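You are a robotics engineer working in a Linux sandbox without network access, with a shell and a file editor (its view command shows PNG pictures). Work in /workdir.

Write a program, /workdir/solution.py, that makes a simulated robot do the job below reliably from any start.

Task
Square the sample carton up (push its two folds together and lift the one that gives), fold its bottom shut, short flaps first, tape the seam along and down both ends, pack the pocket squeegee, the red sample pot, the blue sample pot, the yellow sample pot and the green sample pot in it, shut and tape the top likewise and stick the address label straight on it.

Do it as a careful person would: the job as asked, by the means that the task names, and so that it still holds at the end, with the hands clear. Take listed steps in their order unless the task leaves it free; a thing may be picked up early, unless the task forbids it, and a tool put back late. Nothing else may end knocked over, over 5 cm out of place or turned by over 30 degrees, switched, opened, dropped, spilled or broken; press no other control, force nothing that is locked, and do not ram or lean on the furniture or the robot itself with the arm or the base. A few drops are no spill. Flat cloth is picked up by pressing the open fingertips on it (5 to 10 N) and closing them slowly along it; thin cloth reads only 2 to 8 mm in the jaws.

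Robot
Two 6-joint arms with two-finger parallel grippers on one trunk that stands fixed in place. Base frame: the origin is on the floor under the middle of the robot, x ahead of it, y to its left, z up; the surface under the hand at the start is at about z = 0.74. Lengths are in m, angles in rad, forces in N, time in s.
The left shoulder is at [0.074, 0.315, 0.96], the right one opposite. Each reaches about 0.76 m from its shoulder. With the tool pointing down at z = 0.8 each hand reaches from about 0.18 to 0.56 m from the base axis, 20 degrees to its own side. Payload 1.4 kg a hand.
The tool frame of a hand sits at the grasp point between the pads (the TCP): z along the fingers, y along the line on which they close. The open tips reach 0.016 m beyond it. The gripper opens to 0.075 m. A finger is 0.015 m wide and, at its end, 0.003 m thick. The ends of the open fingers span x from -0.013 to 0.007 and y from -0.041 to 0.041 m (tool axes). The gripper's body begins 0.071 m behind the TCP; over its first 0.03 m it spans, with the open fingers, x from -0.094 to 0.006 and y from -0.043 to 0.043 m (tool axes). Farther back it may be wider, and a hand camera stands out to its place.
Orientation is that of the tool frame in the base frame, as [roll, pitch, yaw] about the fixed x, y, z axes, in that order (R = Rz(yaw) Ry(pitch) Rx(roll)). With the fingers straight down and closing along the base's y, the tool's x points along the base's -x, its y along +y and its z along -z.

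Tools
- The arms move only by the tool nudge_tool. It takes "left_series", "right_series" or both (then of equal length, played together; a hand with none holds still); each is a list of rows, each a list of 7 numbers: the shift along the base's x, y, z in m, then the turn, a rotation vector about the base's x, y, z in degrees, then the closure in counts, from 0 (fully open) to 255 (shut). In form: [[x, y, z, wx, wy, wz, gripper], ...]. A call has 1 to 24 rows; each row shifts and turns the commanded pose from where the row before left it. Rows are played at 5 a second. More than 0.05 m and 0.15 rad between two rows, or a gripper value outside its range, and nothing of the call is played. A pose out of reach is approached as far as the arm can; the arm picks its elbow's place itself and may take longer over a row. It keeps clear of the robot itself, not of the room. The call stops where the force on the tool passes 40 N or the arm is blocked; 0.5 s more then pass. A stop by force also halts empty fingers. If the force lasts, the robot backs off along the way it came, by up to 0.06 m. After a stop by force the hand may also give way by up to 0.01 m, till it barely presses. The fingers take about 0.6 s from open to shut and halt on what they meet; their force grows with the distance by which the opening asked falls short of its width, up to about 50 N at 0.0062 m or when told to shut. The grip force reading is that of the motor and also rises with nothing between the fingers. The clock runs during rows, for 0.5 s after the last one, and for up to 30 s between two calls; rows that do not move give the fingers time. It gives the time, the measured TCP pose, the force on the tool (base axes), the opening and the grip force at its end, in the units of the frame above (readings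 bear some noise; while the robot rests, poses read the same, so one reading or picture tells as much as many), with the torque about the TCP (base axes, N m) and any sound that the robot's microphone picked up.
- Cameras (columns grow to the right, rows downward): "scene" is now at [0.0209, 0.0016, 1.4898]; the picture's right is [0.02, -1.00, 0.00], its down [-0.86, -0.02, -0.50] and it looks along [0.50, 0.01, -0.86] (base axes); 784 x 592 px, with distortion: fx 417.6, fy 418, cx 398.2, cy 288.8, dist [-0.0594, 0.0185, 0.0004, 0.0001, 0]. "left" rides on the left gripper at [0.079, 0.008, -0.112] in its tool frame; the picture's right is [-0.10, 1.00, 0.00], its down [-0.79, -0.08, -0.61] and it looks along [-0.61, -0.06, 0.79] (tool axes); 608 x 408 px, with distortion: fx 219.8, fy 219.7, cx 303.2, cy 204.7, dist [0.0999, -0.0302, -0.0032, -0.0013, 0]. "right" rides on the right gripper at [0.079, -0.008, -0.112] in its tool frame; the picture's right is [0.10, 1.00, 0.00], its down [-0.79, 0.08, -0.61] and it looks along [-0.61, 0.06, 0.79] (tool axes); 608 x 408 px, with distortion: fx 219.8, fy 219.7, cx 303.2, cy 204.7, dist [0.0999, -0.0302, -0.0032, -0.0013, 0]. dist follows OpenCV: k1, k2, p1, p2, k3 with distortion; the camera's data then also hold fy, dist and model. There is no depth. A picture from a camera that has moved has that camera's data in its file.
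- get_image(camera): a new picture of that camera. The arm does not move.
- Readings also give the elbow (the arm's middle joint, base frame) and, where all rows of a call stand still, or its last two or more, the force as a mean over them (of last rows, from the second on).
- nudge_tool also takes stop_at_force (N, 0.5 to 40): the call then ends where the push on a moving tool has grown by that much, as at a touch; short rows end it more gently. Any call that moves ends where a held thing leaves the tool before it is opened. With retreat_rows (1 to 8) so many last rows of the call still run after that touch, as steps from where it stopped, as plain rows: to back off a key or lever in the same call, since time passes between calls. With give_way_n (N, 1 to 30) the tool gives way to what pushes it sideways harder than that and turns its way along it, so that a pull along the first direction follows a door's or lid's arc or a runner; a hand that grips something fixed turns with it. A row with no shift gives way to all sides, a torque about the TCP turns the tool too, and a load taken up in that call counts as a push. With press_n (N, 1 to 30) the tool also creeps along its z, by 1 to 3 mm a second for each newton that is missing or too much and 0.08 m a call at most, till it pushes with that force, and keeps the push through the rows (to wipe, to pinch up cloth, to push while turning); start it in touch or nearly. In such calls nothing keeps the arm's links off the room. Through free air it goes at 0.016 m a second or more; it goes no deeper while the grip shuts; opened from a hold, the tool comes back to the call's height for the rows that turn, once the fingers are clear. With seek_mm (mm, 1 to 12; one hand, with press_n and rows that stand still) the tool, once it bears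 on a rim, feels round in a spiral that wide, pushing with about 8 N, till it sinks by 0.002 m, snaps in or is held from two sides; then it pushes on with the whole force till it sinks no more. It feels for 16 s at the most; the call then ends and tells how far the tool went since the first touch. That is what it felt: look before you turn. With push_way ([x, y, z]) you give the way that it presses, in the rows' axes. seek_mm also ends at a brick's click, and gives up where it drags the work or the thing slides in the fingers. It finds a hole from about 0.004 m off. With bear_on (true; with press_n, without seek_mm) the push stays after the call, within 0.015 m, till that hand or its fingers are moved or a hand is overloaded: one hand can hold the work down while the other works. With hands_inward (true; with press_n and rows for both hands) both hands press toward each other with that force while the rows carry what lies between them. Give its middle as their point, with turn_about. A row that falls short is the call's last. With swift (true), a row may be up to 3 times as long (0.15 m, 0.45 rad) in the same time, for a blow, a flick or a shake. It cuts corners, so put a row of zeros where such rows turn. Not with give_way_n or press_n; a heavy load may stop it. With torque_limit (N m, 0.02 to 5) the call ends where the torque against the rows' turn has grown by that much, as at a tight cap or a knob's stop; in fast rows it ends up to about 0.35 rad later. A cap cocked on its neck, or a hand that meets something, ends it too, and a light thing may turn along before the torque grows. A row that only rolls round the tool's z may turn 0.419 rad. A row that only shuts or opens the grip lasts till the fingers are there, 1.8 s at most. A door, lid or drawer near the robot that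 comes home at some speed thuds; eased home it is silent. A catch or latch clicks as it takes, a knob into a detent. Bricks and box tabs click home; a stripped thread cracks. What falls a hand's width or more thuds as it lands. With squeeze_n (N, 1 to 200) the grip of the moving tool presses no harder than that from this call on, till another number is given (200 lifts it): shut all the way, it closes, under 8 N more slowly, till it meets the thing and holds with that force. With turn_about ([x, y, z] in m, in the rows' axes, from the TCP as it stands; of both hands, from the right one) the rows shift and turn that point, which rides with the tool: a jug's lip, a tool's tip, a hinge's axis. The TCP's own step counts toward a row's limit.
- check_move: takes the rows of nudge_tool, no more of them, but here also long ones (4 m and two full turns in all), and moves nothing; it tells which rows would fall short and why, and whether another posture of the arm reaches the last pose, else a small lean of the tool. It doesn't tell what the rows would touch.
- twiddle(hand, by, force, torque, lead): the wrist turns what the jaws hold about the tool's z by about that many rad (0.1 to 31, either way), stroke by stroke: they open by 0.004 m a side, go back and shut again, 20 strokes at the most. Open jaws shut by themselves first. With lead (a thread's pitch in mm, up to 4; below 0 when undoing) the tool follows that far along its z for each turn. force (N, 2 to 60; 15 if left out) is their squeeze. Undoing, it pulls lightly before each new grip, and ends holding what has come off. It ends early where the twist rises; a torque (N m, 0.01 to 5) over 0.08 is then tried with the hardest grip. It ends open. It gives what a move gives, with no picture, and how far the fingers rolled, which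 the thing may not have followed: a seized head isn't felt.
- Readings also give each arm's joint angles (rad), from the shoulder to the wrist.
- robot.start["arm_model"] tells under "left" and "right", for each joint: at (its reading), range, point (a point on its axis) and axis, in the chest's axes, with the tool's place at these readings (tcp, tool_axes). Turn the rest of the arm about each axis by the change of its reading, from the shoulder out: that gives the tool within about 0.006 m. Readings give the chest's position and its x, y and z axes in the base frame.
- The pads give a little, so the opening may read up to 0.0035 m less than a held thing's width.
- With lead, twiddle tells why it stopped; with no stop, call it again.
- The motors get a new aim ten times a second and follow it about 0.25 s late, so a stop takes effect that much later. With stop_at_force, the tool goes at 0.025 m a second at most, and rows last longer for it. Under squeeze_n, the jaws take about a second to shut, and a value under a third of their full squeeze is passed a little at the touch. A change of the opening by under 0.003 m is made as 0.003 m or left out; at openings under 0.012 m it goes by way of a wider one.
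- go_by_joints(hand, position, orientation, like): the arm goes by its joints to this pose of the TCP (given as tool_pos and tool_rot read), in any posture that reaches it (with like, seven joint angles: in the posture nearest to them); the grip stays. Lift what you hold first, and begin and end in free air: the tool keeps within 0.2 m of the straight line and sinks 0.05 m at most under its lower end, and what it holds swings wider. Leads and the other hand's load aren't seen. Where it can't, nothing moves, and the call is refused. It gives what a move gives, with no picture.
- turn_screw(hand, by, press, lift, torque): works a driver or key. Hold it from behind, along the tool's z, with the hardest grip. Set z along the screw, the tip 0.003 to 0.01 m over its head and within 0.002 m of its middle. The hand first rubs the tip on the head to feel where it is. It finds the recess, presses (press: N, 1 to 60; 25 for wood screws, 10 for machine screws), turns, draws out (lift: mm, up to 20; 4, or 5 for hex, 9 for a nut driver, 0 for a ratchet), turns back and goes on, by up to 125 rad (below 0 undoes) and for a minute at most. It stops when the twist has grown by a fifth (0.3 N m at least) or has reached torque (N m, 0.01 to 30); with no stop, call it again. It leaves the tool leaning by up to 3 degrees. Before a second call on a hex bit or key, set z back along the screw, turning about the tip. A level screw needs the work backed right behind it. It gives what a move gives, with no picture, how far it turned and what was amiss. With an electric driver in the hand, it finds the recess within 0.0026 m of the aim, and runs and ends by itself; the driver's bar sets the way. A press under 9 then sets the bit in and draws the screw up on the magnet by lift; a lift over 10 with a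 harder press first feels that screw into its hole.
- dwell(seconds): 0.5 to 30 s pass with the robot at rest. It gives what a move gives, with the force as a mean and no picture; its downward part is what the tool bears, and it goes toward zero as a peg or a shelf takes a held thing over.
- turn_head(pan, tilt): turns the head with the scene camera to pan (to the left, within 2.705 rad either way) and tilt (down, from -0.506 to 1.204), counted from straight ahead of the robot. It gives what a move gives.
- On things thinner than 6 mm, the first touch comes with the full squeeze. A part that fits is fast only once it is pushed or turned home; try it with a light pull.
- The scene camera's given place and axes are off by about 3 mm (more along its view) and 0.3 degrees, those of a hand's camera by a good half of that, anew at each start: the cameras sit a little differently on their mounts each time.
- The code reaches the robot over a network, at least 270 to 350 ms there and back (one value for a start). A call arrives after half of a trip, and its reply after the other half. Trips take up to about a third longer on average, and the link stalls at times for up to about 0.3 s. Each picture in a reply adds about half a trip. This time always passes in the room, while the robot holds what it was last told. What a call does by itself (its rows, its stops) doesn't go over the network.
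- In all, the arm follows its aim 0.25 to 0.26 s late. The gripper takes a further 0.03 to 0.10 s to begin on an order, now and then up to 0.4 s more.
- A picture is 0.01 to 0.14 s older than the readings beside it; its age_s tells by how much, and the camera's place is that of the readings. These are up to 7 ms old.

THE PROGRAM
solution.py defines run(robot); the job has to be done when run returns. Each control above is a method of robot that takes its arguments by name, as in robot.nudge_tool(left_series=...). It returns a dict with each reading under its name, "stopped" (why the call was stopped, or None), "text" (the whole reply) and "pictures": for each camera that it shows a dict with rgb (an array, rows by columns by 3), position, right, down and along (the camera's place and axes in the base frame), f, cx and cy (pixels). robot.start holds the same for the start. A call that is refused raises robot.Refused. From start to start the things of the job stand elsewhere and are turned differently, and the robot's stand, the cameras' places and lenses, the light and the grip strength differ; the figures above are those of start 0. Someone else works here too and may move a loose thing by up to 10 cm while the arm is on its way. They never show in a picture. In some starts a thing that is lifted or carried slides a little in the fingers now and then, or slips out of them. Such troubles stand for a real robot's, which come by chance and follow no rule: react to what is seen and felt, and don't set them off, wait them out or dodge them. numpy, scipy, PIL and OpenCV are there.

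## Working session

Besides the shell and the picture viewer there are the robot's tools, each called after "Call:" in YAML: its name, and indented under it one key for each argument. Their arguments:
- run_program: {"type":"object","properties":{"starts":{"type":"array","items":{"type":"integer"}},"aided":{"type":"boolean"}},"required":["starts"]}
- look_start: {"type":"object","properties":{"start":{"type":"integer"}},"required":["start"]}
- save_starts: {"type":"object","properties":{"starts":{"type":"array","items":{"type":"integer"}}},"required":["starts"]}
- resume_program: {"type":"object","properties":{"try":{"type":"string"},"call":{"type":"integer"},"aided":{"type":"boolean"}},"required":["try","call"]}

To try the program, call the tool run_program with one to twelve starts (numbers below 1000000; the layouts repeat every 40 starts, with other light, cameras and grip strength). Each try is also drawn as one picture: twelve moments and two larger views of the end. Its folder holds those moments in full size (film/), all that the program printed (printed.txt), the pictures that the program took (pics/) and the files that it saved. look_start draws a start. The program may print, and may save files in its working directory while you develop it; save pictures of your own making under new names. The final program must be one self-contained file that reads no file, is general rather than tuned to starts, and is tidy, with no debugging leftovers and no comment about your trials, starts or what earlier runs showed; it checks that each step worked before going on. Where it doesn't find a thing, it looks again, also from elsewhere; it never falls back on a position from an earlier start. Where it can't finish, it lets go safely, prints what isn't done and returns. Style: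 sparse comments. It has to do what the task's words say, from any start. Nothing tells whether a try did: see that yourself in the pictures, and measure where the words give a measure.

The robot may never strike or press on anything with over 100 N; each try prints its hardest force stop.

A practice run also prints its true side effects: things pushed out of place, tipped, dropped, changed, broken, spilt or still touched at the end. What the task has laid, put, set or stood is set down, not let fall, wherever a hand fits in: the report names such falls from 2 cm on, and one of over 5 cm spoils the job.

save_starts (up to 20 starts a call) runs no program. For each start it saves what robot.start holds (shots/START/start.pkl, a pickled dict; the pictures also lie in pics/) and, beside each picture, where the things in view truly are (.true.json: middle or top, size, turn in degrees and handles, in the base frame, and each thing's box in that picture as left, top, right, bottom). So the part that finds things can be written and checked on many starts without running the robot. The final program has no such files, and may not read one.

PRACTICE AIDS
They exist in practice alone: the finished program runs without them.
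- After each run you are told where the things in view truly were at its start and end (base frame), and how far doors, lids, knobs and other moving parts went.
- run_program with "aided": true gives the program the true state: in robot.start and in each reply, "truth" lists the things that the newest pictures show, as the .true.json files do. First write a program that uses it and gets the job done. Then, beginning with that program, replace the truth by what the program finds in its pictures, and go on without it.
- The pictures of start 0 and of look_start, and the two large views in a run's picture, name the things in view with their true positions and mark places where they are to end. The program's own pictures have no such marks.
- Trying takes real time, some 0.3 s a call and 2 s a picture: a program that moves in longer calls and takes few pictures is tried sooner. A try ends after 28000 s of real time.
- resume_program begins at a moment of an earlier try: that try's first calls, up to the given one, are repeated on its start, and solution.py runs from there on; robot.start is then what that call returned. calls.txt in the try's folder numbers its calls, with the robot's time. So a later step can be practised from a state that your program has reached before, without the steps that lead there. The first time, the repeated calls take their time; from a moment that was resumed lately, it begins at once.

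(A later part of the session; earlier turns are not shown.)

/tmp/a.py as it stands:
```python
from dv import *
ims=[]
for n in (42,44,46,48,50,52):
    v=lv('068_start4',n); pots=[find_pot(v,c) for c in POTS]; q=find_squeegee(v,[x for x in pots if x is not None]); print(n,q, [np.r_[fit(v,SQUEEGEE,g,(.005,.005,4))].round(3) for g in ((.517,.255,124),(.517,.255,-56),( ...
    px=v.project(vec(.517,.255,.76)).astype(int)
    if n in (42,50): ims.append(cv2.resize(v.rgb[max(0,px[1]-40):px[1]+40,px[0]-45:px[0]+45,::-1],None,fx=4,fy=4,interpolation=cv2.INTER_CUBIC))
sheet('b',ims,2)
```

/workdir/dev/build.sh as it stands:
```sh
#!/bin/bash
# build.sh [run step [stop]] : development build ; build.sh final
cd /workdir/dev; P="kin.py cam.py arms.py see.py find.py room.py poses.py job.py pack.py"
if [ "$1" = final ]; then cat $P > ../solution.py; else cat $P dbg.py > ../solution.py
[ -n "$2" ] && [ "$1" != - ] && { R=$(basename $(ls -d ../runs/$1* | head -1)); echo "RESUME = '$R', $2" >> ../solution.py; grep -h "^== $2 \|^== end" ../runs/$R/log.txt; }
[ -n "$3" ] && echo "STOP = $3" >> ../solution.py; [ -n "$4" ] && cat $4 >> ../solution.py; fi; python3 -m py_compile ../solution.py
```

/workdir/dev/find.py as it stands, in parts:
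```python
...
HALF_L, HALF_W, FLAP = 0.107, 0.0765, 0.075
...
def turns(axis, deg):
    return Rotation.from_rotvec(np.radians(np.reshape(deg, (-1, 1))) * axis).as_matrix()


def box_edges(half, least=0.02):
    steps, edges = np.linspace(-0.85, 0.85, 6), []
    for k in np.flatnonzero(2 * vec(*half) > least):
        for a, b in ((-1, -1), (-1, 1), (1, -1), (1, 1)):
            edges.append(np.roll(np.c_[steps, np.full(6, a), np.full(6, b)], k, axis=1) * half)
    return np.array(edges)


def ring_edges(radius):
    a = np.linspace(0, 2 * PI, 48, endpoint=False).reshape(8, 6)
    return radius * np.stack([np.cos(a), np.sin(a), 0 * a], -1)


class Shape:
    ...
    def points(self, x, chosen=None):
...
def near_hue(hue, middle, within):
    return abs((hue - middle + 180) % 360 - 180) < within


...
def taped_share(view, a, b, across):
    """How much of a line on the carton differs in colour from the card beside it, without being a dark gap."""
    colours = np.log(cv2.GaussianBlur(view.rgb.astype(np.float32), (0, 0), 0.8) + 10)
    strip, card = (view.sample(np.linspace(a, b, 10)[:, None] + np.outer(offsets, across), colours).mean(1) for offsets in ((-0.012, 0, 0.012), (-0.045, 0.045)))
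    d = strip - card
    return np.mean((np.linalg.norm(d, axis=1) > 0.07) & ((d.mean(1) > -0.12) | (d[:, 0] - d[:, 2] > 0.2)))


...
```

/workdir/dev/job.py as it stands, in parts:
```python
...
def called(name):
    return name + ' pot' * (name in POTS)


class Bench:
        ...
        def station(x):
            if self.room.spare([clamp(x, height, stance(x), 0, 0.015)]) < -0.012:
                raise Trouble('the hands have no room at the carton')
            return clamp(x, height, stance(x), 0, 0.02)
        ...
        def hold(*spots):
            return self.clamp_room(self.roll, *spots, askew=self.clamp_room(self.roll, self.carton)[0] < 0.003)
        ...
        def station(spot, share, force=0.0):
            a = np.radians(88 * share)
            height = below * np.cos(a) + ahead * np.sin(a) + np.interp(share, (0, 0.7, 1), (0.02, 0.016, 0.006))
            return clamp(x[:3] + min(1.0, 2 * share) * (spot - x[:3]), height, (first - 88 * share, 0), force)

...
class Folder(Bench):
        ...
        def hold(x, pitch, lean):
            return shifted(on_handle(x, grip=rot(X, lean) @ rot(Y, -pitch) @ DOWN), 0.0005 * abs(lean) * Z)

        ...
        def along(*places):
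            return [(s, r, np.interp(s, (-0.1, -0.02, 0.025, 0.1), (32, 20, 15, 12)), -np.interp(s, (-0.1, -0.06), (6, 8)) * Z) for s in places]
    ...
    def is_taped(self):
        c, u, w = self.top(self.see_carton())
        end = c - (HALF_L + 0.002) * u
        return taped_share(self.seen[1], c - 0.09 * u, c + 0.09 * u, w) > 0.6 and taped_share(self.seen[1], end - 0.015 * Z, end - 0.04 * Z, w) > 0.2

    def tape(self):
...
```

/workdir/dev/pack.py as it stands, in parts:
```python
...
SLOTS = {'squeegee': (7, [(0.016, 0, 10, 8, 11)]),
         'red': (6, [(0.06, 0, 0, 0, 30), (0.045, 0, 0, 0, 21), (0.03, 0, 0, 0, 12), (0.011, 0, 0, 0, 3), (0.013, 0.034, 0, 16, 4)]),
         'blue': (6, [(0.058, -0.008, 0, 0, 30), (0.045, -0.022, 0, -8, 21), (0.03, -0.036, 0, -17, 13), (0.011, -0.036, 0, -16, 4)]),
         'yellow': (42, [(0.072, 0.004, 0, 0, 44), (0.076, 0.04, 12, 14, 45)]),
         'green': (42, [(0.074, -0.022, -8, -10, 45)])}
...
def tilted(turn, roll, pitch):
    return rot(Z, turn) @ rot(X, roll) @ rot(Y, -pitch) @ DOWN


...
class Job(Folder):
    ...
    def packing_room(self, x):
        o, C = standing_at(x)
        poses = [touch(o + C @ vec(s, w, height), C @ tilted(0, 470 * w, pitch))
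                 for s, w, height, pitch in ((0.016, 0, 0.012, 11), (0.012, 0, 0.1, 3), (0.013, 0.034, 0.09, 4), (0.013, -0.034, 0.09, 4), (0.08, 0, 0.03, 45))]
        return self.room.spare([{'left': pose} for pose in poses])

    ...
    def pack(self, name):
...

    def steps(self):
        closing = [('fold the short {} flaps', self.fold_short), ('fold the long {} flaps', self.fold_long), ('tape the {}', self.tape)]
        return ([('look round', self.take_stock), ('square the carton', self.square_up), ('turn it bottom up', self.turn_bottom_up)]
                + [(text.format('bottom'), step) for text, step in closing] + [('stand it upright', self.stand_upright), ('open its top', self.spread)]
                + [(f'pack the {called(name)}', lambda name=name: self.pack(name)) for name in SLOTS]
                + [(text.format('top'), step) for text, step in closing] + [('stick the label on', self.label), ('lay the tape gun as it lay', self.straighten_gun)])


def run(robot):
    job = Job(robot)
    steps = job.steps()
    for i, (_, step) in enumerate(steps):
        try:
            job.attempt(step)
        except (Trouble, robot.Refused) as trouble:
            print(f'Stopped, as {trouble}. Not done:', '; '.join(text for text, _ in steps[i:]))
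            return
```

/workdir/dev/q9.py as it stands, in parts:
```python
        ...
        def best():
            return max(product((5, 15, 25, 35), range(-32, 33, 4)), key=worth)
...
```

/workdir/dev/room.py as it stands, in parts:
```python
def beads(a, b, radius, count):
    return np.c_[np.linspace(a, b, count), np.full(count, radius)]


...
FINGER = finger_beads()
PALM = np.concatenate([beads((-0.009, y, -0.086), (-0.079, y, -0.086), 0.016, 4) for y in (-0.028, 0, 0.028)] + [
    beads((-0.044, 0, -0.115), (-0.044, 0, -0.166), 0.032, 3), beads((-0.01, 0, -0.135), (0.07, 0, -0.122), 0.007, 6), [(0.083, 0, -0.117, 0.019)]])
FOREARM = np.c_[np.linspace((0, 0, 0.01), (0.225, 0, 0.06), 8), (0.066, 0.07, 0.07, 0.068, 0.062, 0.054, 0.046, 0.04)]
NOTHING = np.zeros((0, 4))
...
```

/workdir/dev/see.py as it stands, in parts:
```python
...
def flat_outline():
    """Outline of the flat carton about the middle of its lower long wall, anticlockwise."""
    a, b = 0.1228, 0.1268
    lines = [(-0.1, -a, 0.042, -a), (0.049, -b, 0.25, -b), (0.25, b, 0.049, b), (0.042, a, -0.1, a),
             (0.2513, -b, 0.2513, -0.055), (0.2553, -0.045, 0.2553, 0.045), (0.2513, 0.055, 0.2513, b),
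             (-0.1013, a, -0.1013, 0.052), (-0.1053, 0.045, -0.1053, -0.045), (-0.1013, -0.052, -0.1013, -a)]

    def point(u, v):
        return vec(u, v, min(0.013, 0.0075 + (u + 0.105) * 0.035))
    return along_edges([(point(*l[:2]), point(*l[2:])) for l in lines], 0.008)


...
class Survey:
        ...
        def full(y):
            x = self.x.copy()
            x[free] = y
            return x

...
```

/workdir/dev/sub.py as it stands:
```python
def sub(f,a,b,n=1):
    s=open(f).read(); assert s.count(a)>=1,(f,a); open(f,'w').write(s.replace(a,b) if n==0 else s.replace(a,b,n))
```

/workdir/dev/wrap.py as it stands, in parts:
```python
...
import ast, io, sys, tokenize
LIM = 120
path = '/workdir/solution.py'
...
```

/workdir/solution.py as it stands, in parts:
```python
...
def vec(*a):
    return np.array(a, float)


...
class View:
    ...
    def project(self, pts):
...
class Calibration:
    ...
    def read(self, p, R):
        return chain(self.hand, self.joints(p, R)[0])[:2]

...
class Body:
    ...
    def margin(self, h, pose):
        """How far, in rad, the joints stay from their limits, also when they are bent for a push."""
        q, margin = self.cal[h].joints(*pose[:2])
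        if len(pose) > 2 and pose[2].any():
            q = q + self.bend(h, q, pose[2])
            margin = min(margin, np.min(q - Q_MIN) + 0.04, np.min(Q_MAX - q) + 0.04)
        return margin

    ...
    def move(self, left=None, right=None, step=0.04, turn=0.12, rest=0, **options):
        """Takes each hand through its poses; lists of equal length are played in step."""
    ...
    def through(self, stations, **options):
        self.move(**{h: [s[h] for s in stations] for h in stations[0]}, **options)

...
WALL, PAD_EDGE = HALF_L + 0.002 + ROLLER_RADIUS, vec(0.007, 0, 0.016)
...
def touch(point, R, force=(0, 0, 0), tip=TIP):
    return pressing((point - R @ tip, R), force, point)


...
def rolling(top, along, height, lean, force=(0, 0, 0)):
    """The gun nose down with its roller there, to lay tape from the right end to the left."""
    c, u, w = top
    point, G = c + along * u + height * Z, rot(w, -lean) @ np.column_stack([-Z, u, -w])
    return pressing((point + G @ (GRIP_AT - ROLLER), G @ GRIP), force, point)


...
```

```bash
cd /workdir/dev; sed -i 's/^LIM = 120/LIM = 130/' wrap.py; ./build.sh final; cp ../solution.py /tmp/a.py; python3 wrap.py | grep LONG; diff /tmp/a.py ../solution.py | grep '^>' | sed 's/^> *//' 
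```

```text
LONG         """A thing's place, turn and height as the hand above it sees them. A place confirmed from elsewhere holds where glare blinds the hand."""
self.edges = [box_edges(half) for _, half in boxes] + [np.zeros((0, 6, 3))] * len(drums) + [ring_edges(r)
for _, r in rings]
return np.broadcast_to(self.centres, (len(x), *self.centres.shape)), np.broadcast_to(np.eye(3),
(len(x), len(self.centres), 3, 3))
y[:, :2] += 0.075 * (np.cos(np.radians(x[..., 3]))
- np.cos(np.radians(y[:, 3])))[:, None] * turns(Z, y[:, 2])[:, :2, 0]
fold = np.full(n, 90.0) if shut else x[:, 4 + (i if self.roll < 270
else (2 - i) % 4)] * ((end == -1) == (self.roll <= 90))
GUN = Shape([((-0.092, -0.017, 0.027), (0.062, 0.012, 0.014))],
[((0.036, 0.009, 0.027), 0.053, 0.0265), ((0.128, -0.04, 0.027), 0.026, 0.0265)],
pixels = np.linalg.norm(view.project(shape.points(best[None] + spread * (np.arange(len(span)) < 3), chosen)[0]) - px,
axis=-1).mean()
strength = np.concatenate([edge_strength(view, shape.points(part, chosen), seen[chosen], blur)
for part in np.array_split(x, len(x) // 1200 + 1)])
thin = cv2.Canny(*((3000 * size * f(np.arctan2(*tensor) / 2)).astype(np.int16) for f in (np.cos, np.sin)),
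60, 60, L2gradient=True) > 0
_, label, stats, _ = cv2.connectedComponentsWithStats(cv2.morphologyEx(mask.astype(np.uint8),
cv2.MORPH_OPEN, np.ones((3, 3))))
tops = (vec(x[0], x[1], TABLE) + np.linspace((-0.03, y, z), (0.03, y, z), 7) @ rot(Z, x[2]).T
for y, z in ((0.011, 0.026), (-0.019, 0.018)))
if yellower > 0.1 and 0.7 * blade[2] < wood[2] < 1.4 * blade[2] and near_hue(wood[0], 40,
22) and near_hue(blade[0], 46, 21):
on = max((abs(np.polyval(l, foot[:, 1]) - foot[:, 0]) < 0.004 for l in lines if abs(l[0]) < 0.6),
key=np.sum, default=np.zeros(1))
strip, card = (view.sample(np.linspace(a, b, 10)[:, None] + np.outer(offsets, across), colours).mean(1)
for offsets in ((-0.012, 0, 0.012), (-0.045, 0.045)))
beads((-0.044, 0, -0.115), (-0.044, 0, -0.166), 0.032, 3), beads((-0.01, 0, -0.135), (0.07, 0, -0.122),
0.007, 6), [(0.083, 0, -0.117, 0.019)]])
least = min(least, 0.1 * self.body.margin(h, pose),
blocks.clearance(arms[-1]), (arm[:, 2] - arm[:, 3]).min() - TABLE)
detours.append([q0, *np.clip(q0 + shares[:, None] * (q1 - q0) + raised * rng.uniform(0.3, 1.5),
Q_MIN + vec(0.25, 0.25, 0.6, 0.25, 0.25, 0.25), Q_MAX - 0.25), q1])
gaps = [between(*(np.concatenate(arm_beads(h, even[h][k], self.body.width(h), self.held[h])) for h in SIDE))
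for k in range(n)]
return bent(climb(lambda d: min(room(bent(d)), enough) - 0.0006 * np.linalg.norm(d),
np.zeros(5), np.ones(5), 130, enough - 1e-4))
RIM = Shape([((s * 0.083, 0, 0.006), (0.003, 0.125, 0.006)) for s in (-1, 1)]
+ [((0, s * 0.123, 0.006), (0.085, 0.003, 0.006)) for s in (-1, 1)])
WELL = Shape([((s * 0.1245, 0, 0.09), (0.02, 0.115, 0.09)) for s in (-1, 1)]
+ [((0, s * 0.0945, 0.09), (0.145, 0.02, 0.09)) for s in (-1, 1)])
SQUEEGEE_BEADS = np.concatenate([beads((-0.042, y, z), (0.042, y, z), 0.003, 7)
for y in (-0.024, 0, 0.024) for z in (0.007, 0.023)])
return touch(c + 0.091 * u - 0.028 * w + (height - 0.0064 * share) * Z,
leaning(lean, 40, cross(lean, Z)), away * w - 16 * share * Z)
z = leaning(rot(Z, -np.interp(angle, (20, 70), (38, 12))) @ -rim[1],
np.interp(angle, (0, 20, 45, 70), (73, 67, 54, 44)), X)[:, 2]
return touch(c - 0.07 * u + 0.054 * w + height * Z,
leaning(rot(Z, 144) @ u, 61, rot(Z, 193) @ u), -force * Z, vec(0.004, 0, 0.016))
return {h: way_up(self.room.judge(h, skip, self.body.opening(h), self.room.held[h]), pose, height)
for h, pose in station.items()}
self.body.move(**{h: way[1:] for h, way in self.ways_up({h: self.body.aim(h) for h in hands}, height, skip).items()},
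step=0.03)
body.follow([{h: shifted(dragging(h, b, a, 6), off[h]) for h in SIDE} for a, b in zip(way, way[1:])],
limit=5, yielding=SIDE, step=0.012)
lift = max((0.018, 0.028, 0.042, 0.065),
key=lambda up: min(0.004, blocks.clearance(swept + vec(0, 0, up - 0.008, 0))) - 0.05 * up)
for enough, ys, turns in ((0.011, (-0.08, -0.03, 0.02, 0.07), (-14, 0, 14)),
(0.003, (-0.12, 0.11, 0.15, 0.19), (-20, -7, 7, 20))):
body.through([station(x, *under)
for under in ((0.005, 0.266, -0.003), (0, 0.25, -0.003), (0, 0.236, 0.002), (0, 0.225, 0.03))], step=0.006)
body.move(left=backstop(x, post, 30, force=force),
right=squeezing(x, post, 0.363 - 0.0003 * force, force), step=0.006, rest=2)
body.move(right=[shifted(body.pose('right'), d) for d in (0.03 * u - 0.02 * Z, 0.085 * u - 0.03 * Z, 0.1 * u)],
step=0.012)
body.move(left=[backstop(x, post, 48, 0.004, -0.002), backstop(x, post, 48, gap=-0.002)],
right=shearing(x, post, x[3]), step=0.006)
body.move(right=[shearing(x, post, a, np.interp(a, (10, 35), (6, 4))) for a in (x[3], *np.linspace(x[3] + 3, first, 6))],
step=0.008)
body.move(right=[shearing(x, post, a, 2 * (a > 95)) for a in range(114, 60, -7)] + [shearing(x, post, 63, 0, 0.02)],
step=0.012)
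body.follow([{'right': on_tube(x, a, np.interp(a, (90, 135), (12, 9)), 0.08 * (a - x[3]))}],
limit=6, yielding=['right'], step=0.01)
body.move(right=[on_tube(x, a, 8 * (1 - share), 0.08 * (angle - x[3]) * (1 - share))
for a, share in zip(np.linspace(angle, 91, 6), np.linspace(0, 1, 6))], step=0.01)
x = self.begin(lambda x: station(x, 26), 0.05,
lambda x: self.room.spare([station(x, a) for a in (26, -20)]), (0.41, -0.06, -88))
body.follow([station(x, *bend) for bend in ((-3, 0.15), (-9, 0.3), (-15, 0.36), (-19, 0.38), (-19, 0.38))],
limit=3, step=0.008)
return {h: on_short_flap(h, self.rim(x), a, pushing * np.interp(a, (-5, 0, 30, 140), (0, 0.08, 0.2, 0.42)))
for h, a in angles.items()}
x = self.begin(lambda x: station(x, 0, first, 0), 0.06,
lambda x: self.room.spare([station(x, share) for share in (0, 0.4, 1)]), (0.41, -0.06, -88))
room = self.room.spare([{'left': on_far_flap(rim, -22), 'right': self.steadying()[0](rim, 1)},
{'left': on_far_flap(rim, 88, 0.6)},
self.crease('left', min(x[6], 0),
lambda a, moment, push: {'left': on_far_flap(rim, a, moment), 'right': hold(rim, 1, push)})
x = self.begin(lambda x: {'left': holding_far_flap(self.rim(x), x[6] - 16),
'right': on_near_flap(self.rim(x), x[4] - 22)}, 0.05, self.folding_room, TAPING)
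body.follow([{'left': holding_far_flap(rim, x[6] + share * (88 - x[6]), 0.52 * share)}
for share in (0, 0.25, 0.5, 0.75, 1)], limit=4, step=0.012)
body.follow([{'left': holding_far_flap(rim, 88, moment)} for moment in (0.8, 1.0)],
limit=4, yielding=['left'], step=0.012)
self.crease('right', x[4],
lambda a, moment, push: {'left': holding_far_flap(rim, 88, np.interp(a, (40, 85), (1.0, 0.6)), push),
fits = [fit(view, shape, (*x, 0), (span, span, 6 * (name not in POTS), 0.008), others, 2400)
for span in (0.006, 0.013, 0.02)]
return min(0.2, *(self.body.margin('right', pose)
for pose in (hold(x, pitch, lean), hold(goal, pitch, 0)))) - 0.003 * abs(lean)
body.follow([{'left': on_seam(top, force, z)} for force, z in ((1, 0.032), (4, 0.022), (8, 0.012), (14, 0.002))],
limit=3, step=0.012)
return [(s, r, np.interp(s, (-0.1, -0.02, 0.025, 0.1), (32, 20, 15, 12)), -np.interp(s, (-0.1, -0.06), (6, 8)) * Z)
for s in places]
body.move(left=[(*body.aim('left'), 0.15 * body.goal['left'][2]), shifted(on_seam(top, 0, 0.025), -0.025 * u)],
step=0.012)
body.follow([{'left': on_corner(top, force)} for force in (3, 8, 10.5 if self.packed else 14)],
limit=3, yielding=['left'], step=0.012)
self.roll_tape(top, (-WALL, -0.012, 46, 2 * u),
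*[(-WALL, z, 47, 4 * u) for z in (-0.014, -0.024, -0.036, -0.048, -0.058)])
body.move(right=[rolling(top, *w) for w in ((-WALL - 0.002, -0.058, 32), (-WALL - 0.02, -0.05, 30),
(-WALL - 0.02, 0, 22), (-WALL - 0.015, 0.06, 15))], step=0.012)
return taped_share(self.seen[1], c - 0.09 * u, c + 0.09 * u, w) > 0.6 and taped_share(self.seen[1], end - 0.015 * Z,
end - 0.04 * Z, w) > 0.2
'red': (6, [(0.06, 0, 0, 0, 30), (0.045, 0, 0, 0, 21), (0.03, 0, 0, 0, 12),
(0.011, 0, 0, 0, 3), (0.013, 0.034, 0, 16, 4)]),
'blue': (6, [(0.058, -0.008, 0, 0, 30), (0.045, -0.022, 0, -8, 21),
(0.03, -0.036, 0, -17, 13), (0.011, -0.036, 0, -16, 4)]),
starts = sorted((vec(turn, 0, 0, 0) + kind for turn in turns for kind in kinds),
key=lambda d: 1e-6 * abs(d[0] - radial) - worth(d))
self.things[name] = SHAPES[name], vec(*(pose[0] + pose[1] @ load[:, :3].mean(0))[:2],
heading((pose[1] @ self.upright)[:, 0]))
for s, w, height, pitch in ((0.016, 0, 0.012, 11), (0.012, 0, 0.1, 3), (0.013, 0.034, 0.09, 4),
(0.013, -0.034, 0.09, 4), (0.08, 0, 0.03, 45))]
x = self.begin(lambda x: station(x, 14), 0.05,
lambda x: self.room.spare([station(x, a) for a in (14, -55)]), (0.39, -0.05, -85))
body.through([station(x, a, np.interp(-a, (-5, 0, 30, 55), (0, 0.08, 0.2, 0.25))) for a in np.linspace(5, -55, 7)],
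step=0.012)
self.body.move(right=[shifted(laying(middle, -u, height, turn), back * u)
for height, back in ((0.01, 0.03), (0.05, 0.035))], step=0.008)
body.follow([{'left': on_label('left', middle, u, 0.02, force)} for force in (2, 5)],
limit=4, yielding=['left'], step=0.008)
body.follow([{h: on_label(h, middle, u, along, 5) for h, along in zip(SIDE, both)} for both in strokes],
limit=4, yielding=SIDE, step=0.008)
for action in lift * bool(busy) + [self.lay_down] + [self.return_label] * for_good + [self.withdraw,
self.lay_down, self.park]:
closing = [('fold the short {} flaps', self.fold_short),
('fold the long {} flaps', self.fold_long), ('tape the {}', self.tape)]
return ([('look round', self.take_stock), ('square the carton', self.square_up),
('turn it bottom up', self.turn_bottom_up)]
+ [(text.format('bottom'), step) for text, step in closing]
+ [('stand it upright', self.stand_upright), ('open its top', self.spread)]
+ [(text.format('top'), step) for text, step in closing]
+ [('stick the label on', self.label), ('lay the tape gun as it lay', self.straighten_gun)])
```

```bash
cd /workdir/dev; python3 - <<'E'
from sub import sub
sub('find.py',"""        self.edges = [box_edges(half) for _, half in boxes] + [np.zeros((0, 6, 3))] * len(drums) + [ring_edges(r) for _, r in rings]
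""","""        self.edges = [box_edges(half) for _, half in boxes] + [np.zeros((0, 6, 3))] * len(drums)
        self.edges += [ring_edges(r) for _, r in rings]
""")
sub('find.py',"""        return np.broadcast_to(self.centres, (len(x), *self.centres.shape)), np.broadcast_to(np.eye(3), (len(x), len(self.centres), 3, 3))
""","""        size = len(x), len(self.centres), 3
        return np.broadcast_to(self.centres, size), np.broadcast_to(np.eye(3), (*size, 3))
""")
sub('find.py',"""            y[:, :2] += 0.075 * (np.cos(np.radians(x[..., 3])) - np.cos(np.radians(y[:, 3])))[:, None] * turns(Z, y[:, 2])[:, :2, 0]
""","""            along = 0.075 * (np.cos(np.radians(x[..., 3])) - np.cos(np.radians(y[:, 3])))
            y[:, :2] += along[:, None] * turns(Z, y[:, 2])[:, :2, 0]
""")
sub('find.py',"""                fold = np.full(n, 90.0) if shut else x[:, 4 + (i if self.roll < 270 else (2 - i) % 4)] * ((end == -1) == (self.roll <= 90))
""","""                given = x[:, 4 + (i if self.roll < 270 else (2 - i) % 4)]
                fold = np.full(n, 90.0) if shut else given * ((end == -1) == (self.roll <= 90))
""")
sub('find.py',"""        pixels = np.linalg.norm(view.project(shape.points(best[None] + spread * (np.arange(len(span)) < 3), chosen)[0]) - px, axis=-1).mean()
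""","""        moved = shape.points(best[None] + spread * (np.arange(len(span)) < 3), chosen)[0]
        pixels = np.linalg.norm(view.project(moved) - px, axis=-1).mean()
""")
sub('find.py',"""    _, label, stats, _ = cv2.connectedComponentsWithStats(cv2.morphologyEx(mask.astype(np.uint8), cv2.MORPH_OPEN, np.ones((3, 3))))
""","""    mask = cv2.morphologyEx(mask.astype(np.uint8), cv2.MORPH_OPEN, np.ones((3, 3)))
    _, label, stats, _ = cv2.connectedComponentsWithStats(mask)
""")
sub('find.py',"""        if yellower > 0.1 and 0.7 * blade[2] < wood[2] < 1.4 * blade[2] and near_hue(wood[0], 40, 22) and near_hue(blade[0], 46, 21):
""","""        hues_fit = near_hue(wood[0], 40, 22) and near_hue(blade[0], 46, 21)
        if hues_fit and yellower > 0.1 and 0.7 * blade[2] < wood[2] < 1.4 * blade[2]:
""")
sub('find.py',"""    on = max((abs(np.polyval(l, foot[:, 1]) - foot[:, 0]) < 0.004 for l in lines if abs(l[0]) < 0.6), key""","""    on = max((abs(np.polyval(line, foot[:, 1]) - foot[:, 0]) < 0.004 for line in lines if abs(line[0]) < 0.6), key""")
sub('see.py',"[(point(*l[:2]), point(*l[2:])) for l in lines]","[(point(*line[:2]), point(*line[2:])) for line in lines]")
sub('room.py',"""PALM = np.concatenate([beads((-0.009, y, -0.086), (-0.079, y, -0.086), 0.016, 4) for y in (-0.028, 0, 0.028)] + [
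    beads((-0.044, 0, -0.115), (-0.044, 0, -0.166), 0.032, 3), beads((-0.01, 0, -0.135), (0.07, 0, -0.122), 0.007, 6), [(0.083, 0, -0.117, 0.019)]])
""","""PALM = np.concatenate([*(beads((-0.009, y, -0.086), (-0.079, y, -0.086), 0.016, 4) for y in (-0.028, 0, 0.028)),
                       beads((-0.044, 0, -0.115), (-0.044, 0, -0.166), 0.032, 3),
                       beads((-0.01, 0, -0.135), (0.07, 0, -0.122), 0.007, 6), [(0.083, 0, -0.117, 0.019)]])
""")
sub('job.py','''        """A thing's place, turn and height as the hand above it sees them. A place confirmed from elsewhere holds where glare blinds the hand."""
''','''        """A thing's place, turn and height as the hand above it sees them; in glare, a place confirmed from elsewhere."""
''')
sub('job.py',"""        body.through([station(x, *under) for under in ((0.005, 0.266, -0.003), (0, 0.25, -0.003), (0, 0.236, 0.002), (0, 0.225, 0.03))], step=0.006)
""","""        scoop = (0.005, 0.266, -0.003), (0, 0.25, -0.003), (0, 0.236, 0.002), (0, 0.225, 0.03)
        body.through([station(x, *under) for under in scoop], step=0.006)
""")
sub('job.py',"""            return min(0.2, *(self.body.margin('right', pose) for pose in (hold(x, pitch, lean), hold(goal, pitch, 0)))) - 0.003 * abs(lean)
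""","""            margins = (self.body.margin('right', pose) for pose in (hold(x, pitch, lean), hold(goal, pitch, 0)))
            return min(0.2, *margins) - 0.003 * abs(lean)
""")
sub('job.py',"""        body.move(right=[rolling(top, *w) for w in ((-WALL - 0.002, -0.058, 32), (-WALL - 0.02, -0.05, 30), (-WALL - 0.02, 0, 22), (-WALL - 0.015, 0.06, 15))], step=0.012)
""","""        away = (-WALL - 0.002, -0.058, 32), (-WALL - 0.02, -0.05, 30), (-WALL - 0.02, 0, 22), (-WALL - 0.015, 0.06, 15)
        body.move(right=[rolling(top, *w) for w in away], step=0.012)
""")
sub('job.py',"""        end = c - (HALF_L + 0.002) * u
        return taped_share(self.seen[1], c - 0.09 * u, c + 0.09 * u, w) > 0.6 and taped_share(self.seen[1], end - 0.015 * Z, end - 0.04 * Z, w) > 0.2
""","""        view, end = self.seen[1], c - (HALF_L + 0.002) * u
        return (taped_share(view, c - 0.09 * u, c + 0.09 * u, w) > 0.6
                and taped_share(view, end - 0.015 * Z, end - 0.04 * Z, w) > 0.2)
""")
sub('pack.py',"""        poses = [touch(o + C @ vec(s, w, height), C @ tilted(0, 470 * w, pitch))
                 for s, w, height, pitch in ((0.016, 0, 0.012, 11), (0.012, 0, 0.1, 3), (0.013, 0.034, 0.09, 4), (0.013, -0.034, 0.09, 4), (0.08, 0, 0.03, 45))]
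""","""        tightest = ((0.016, 0, 0.012, 11), (0.012, 0, 0.1, 3), (0.013, 0.034, 0.09, 4), (0.013, -0.034, 0.09, 4),
                    (0.08, 0, 0.03, 45))
        poses = [touch(o + C @ vec(s, w, height), C @ tilted(0, 470 * w, pitch)) for s, w, height, pitch in tightest]
""")
sub('pack.py',"""        for action in lift * bool(busy) + [self.lay_down] + [self.return_label] * for_good + [self.withdraw, self.lay_down, self.park]:
""","""        unload = [self.lay_down] + [self.return_label] * for_good
        for action in lift * bool(busy) + unload + [self.withdraw, self.lay_down, self.park]:
""")
s=open('pack.py').read(); a=s.index("    def steps(self):"); b=s.index("\n\ndef run(")
s=s[:a]+'''    def steps(self):
        def closing(end):
            return [(f'fold the short {end} flaps', self.fold_short), (f'fold the long {end} flaps', self.fold_long),
                    (f'tape the {end}', self.tape)]
        return [('look round', self.take_stock),
                ('square the carton', self.square_up),
                ('turn it bottom up', self.turn_bottom_up),
                *closing('bottom'),
                ('stand it upright', self.stand_upright),
                ('open its top', self.spread),
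                *[(f'pack the {called(name)}', lambda name=name: self.pack(name)) for name in SLOTS],
                *closing('top'),
                ('stick the label on', self.label),
                ('lay the tape gun as it lay', self.straighten_gun)]
'''+s[b:]
open('pack.py','w').write(s)
s=open('build.sh').read().replace("then cat $P > ../solution.py; else","then cat $P > ../solution.py; python3 wrap.py; else"); open('build.sh','w').write(s)
E
./build.sh final; python3 lint.py; tail -32 ../solution.py; cp ../solution.py final_106.py
```

```text
DEEP                     lambda a, moment, push: {'left': holding_far_flap(rim, 88, np.interp(a, (40, 85), (1.0, 0.6)), push),
                                                                 'right': on_near_flap(rim, a, moment)})
unused run
2722 Counter({120: 68, 130: 5})
['# The left hand leaves first: its fingertip may have dug into the card.', "# The hand's pitch in taking each thing, and its stations along the carton's floor: along, across, turn, roll, pitch.", '# The hand just fits between the flaps. The red pot sweeps the squeegee to the left end.']
["            print(f'Stopped, as {trouble}. Not done:', '; '.join(text for text, _ in steps[i:]))"]
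                    self.see_carton(**self.loose)
                return step()
            except (Trouble, self.body.robot.Refused):
                self.let_go(not tries_left)
                if not tries_left:
                    raise

    def steps(self):
        def closing(end):
            return [(f'fold the short {end} flaps', self.fold_short), (f'fold the long {end} flaps', self.fold_long),
                    (f'tape the {end}', self.tape)]
        return [('look round', self.take_stock),
                ('square the carton', self.square_up),
                ('turn it bottom up', self.turn_bottom_up),
                *closing('bottom'),
                ('stand it upright', self.stand_upright),
                ('open its top', self.spread),
                *[(f'pack the {called(name)}', lambda name=name: self.pack(name)) for name in SLOTS],
                *closing('top'),
                ('stick the label on', self.label),
                ('lay the tape gun as it lay', self.straighten_gun)]


def run(robot):
    job = Job(robot)
    steps = job.steps()
    for i, (_, step) in enumerate(steps):
        try:
            job.attempt(step)
        except (Trouble, robot.Refused) as trouble:
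            print(f'Stopped, as {trouble}. Not done:', '; '.join(text for text, _ in steps[i:]))
            return
```

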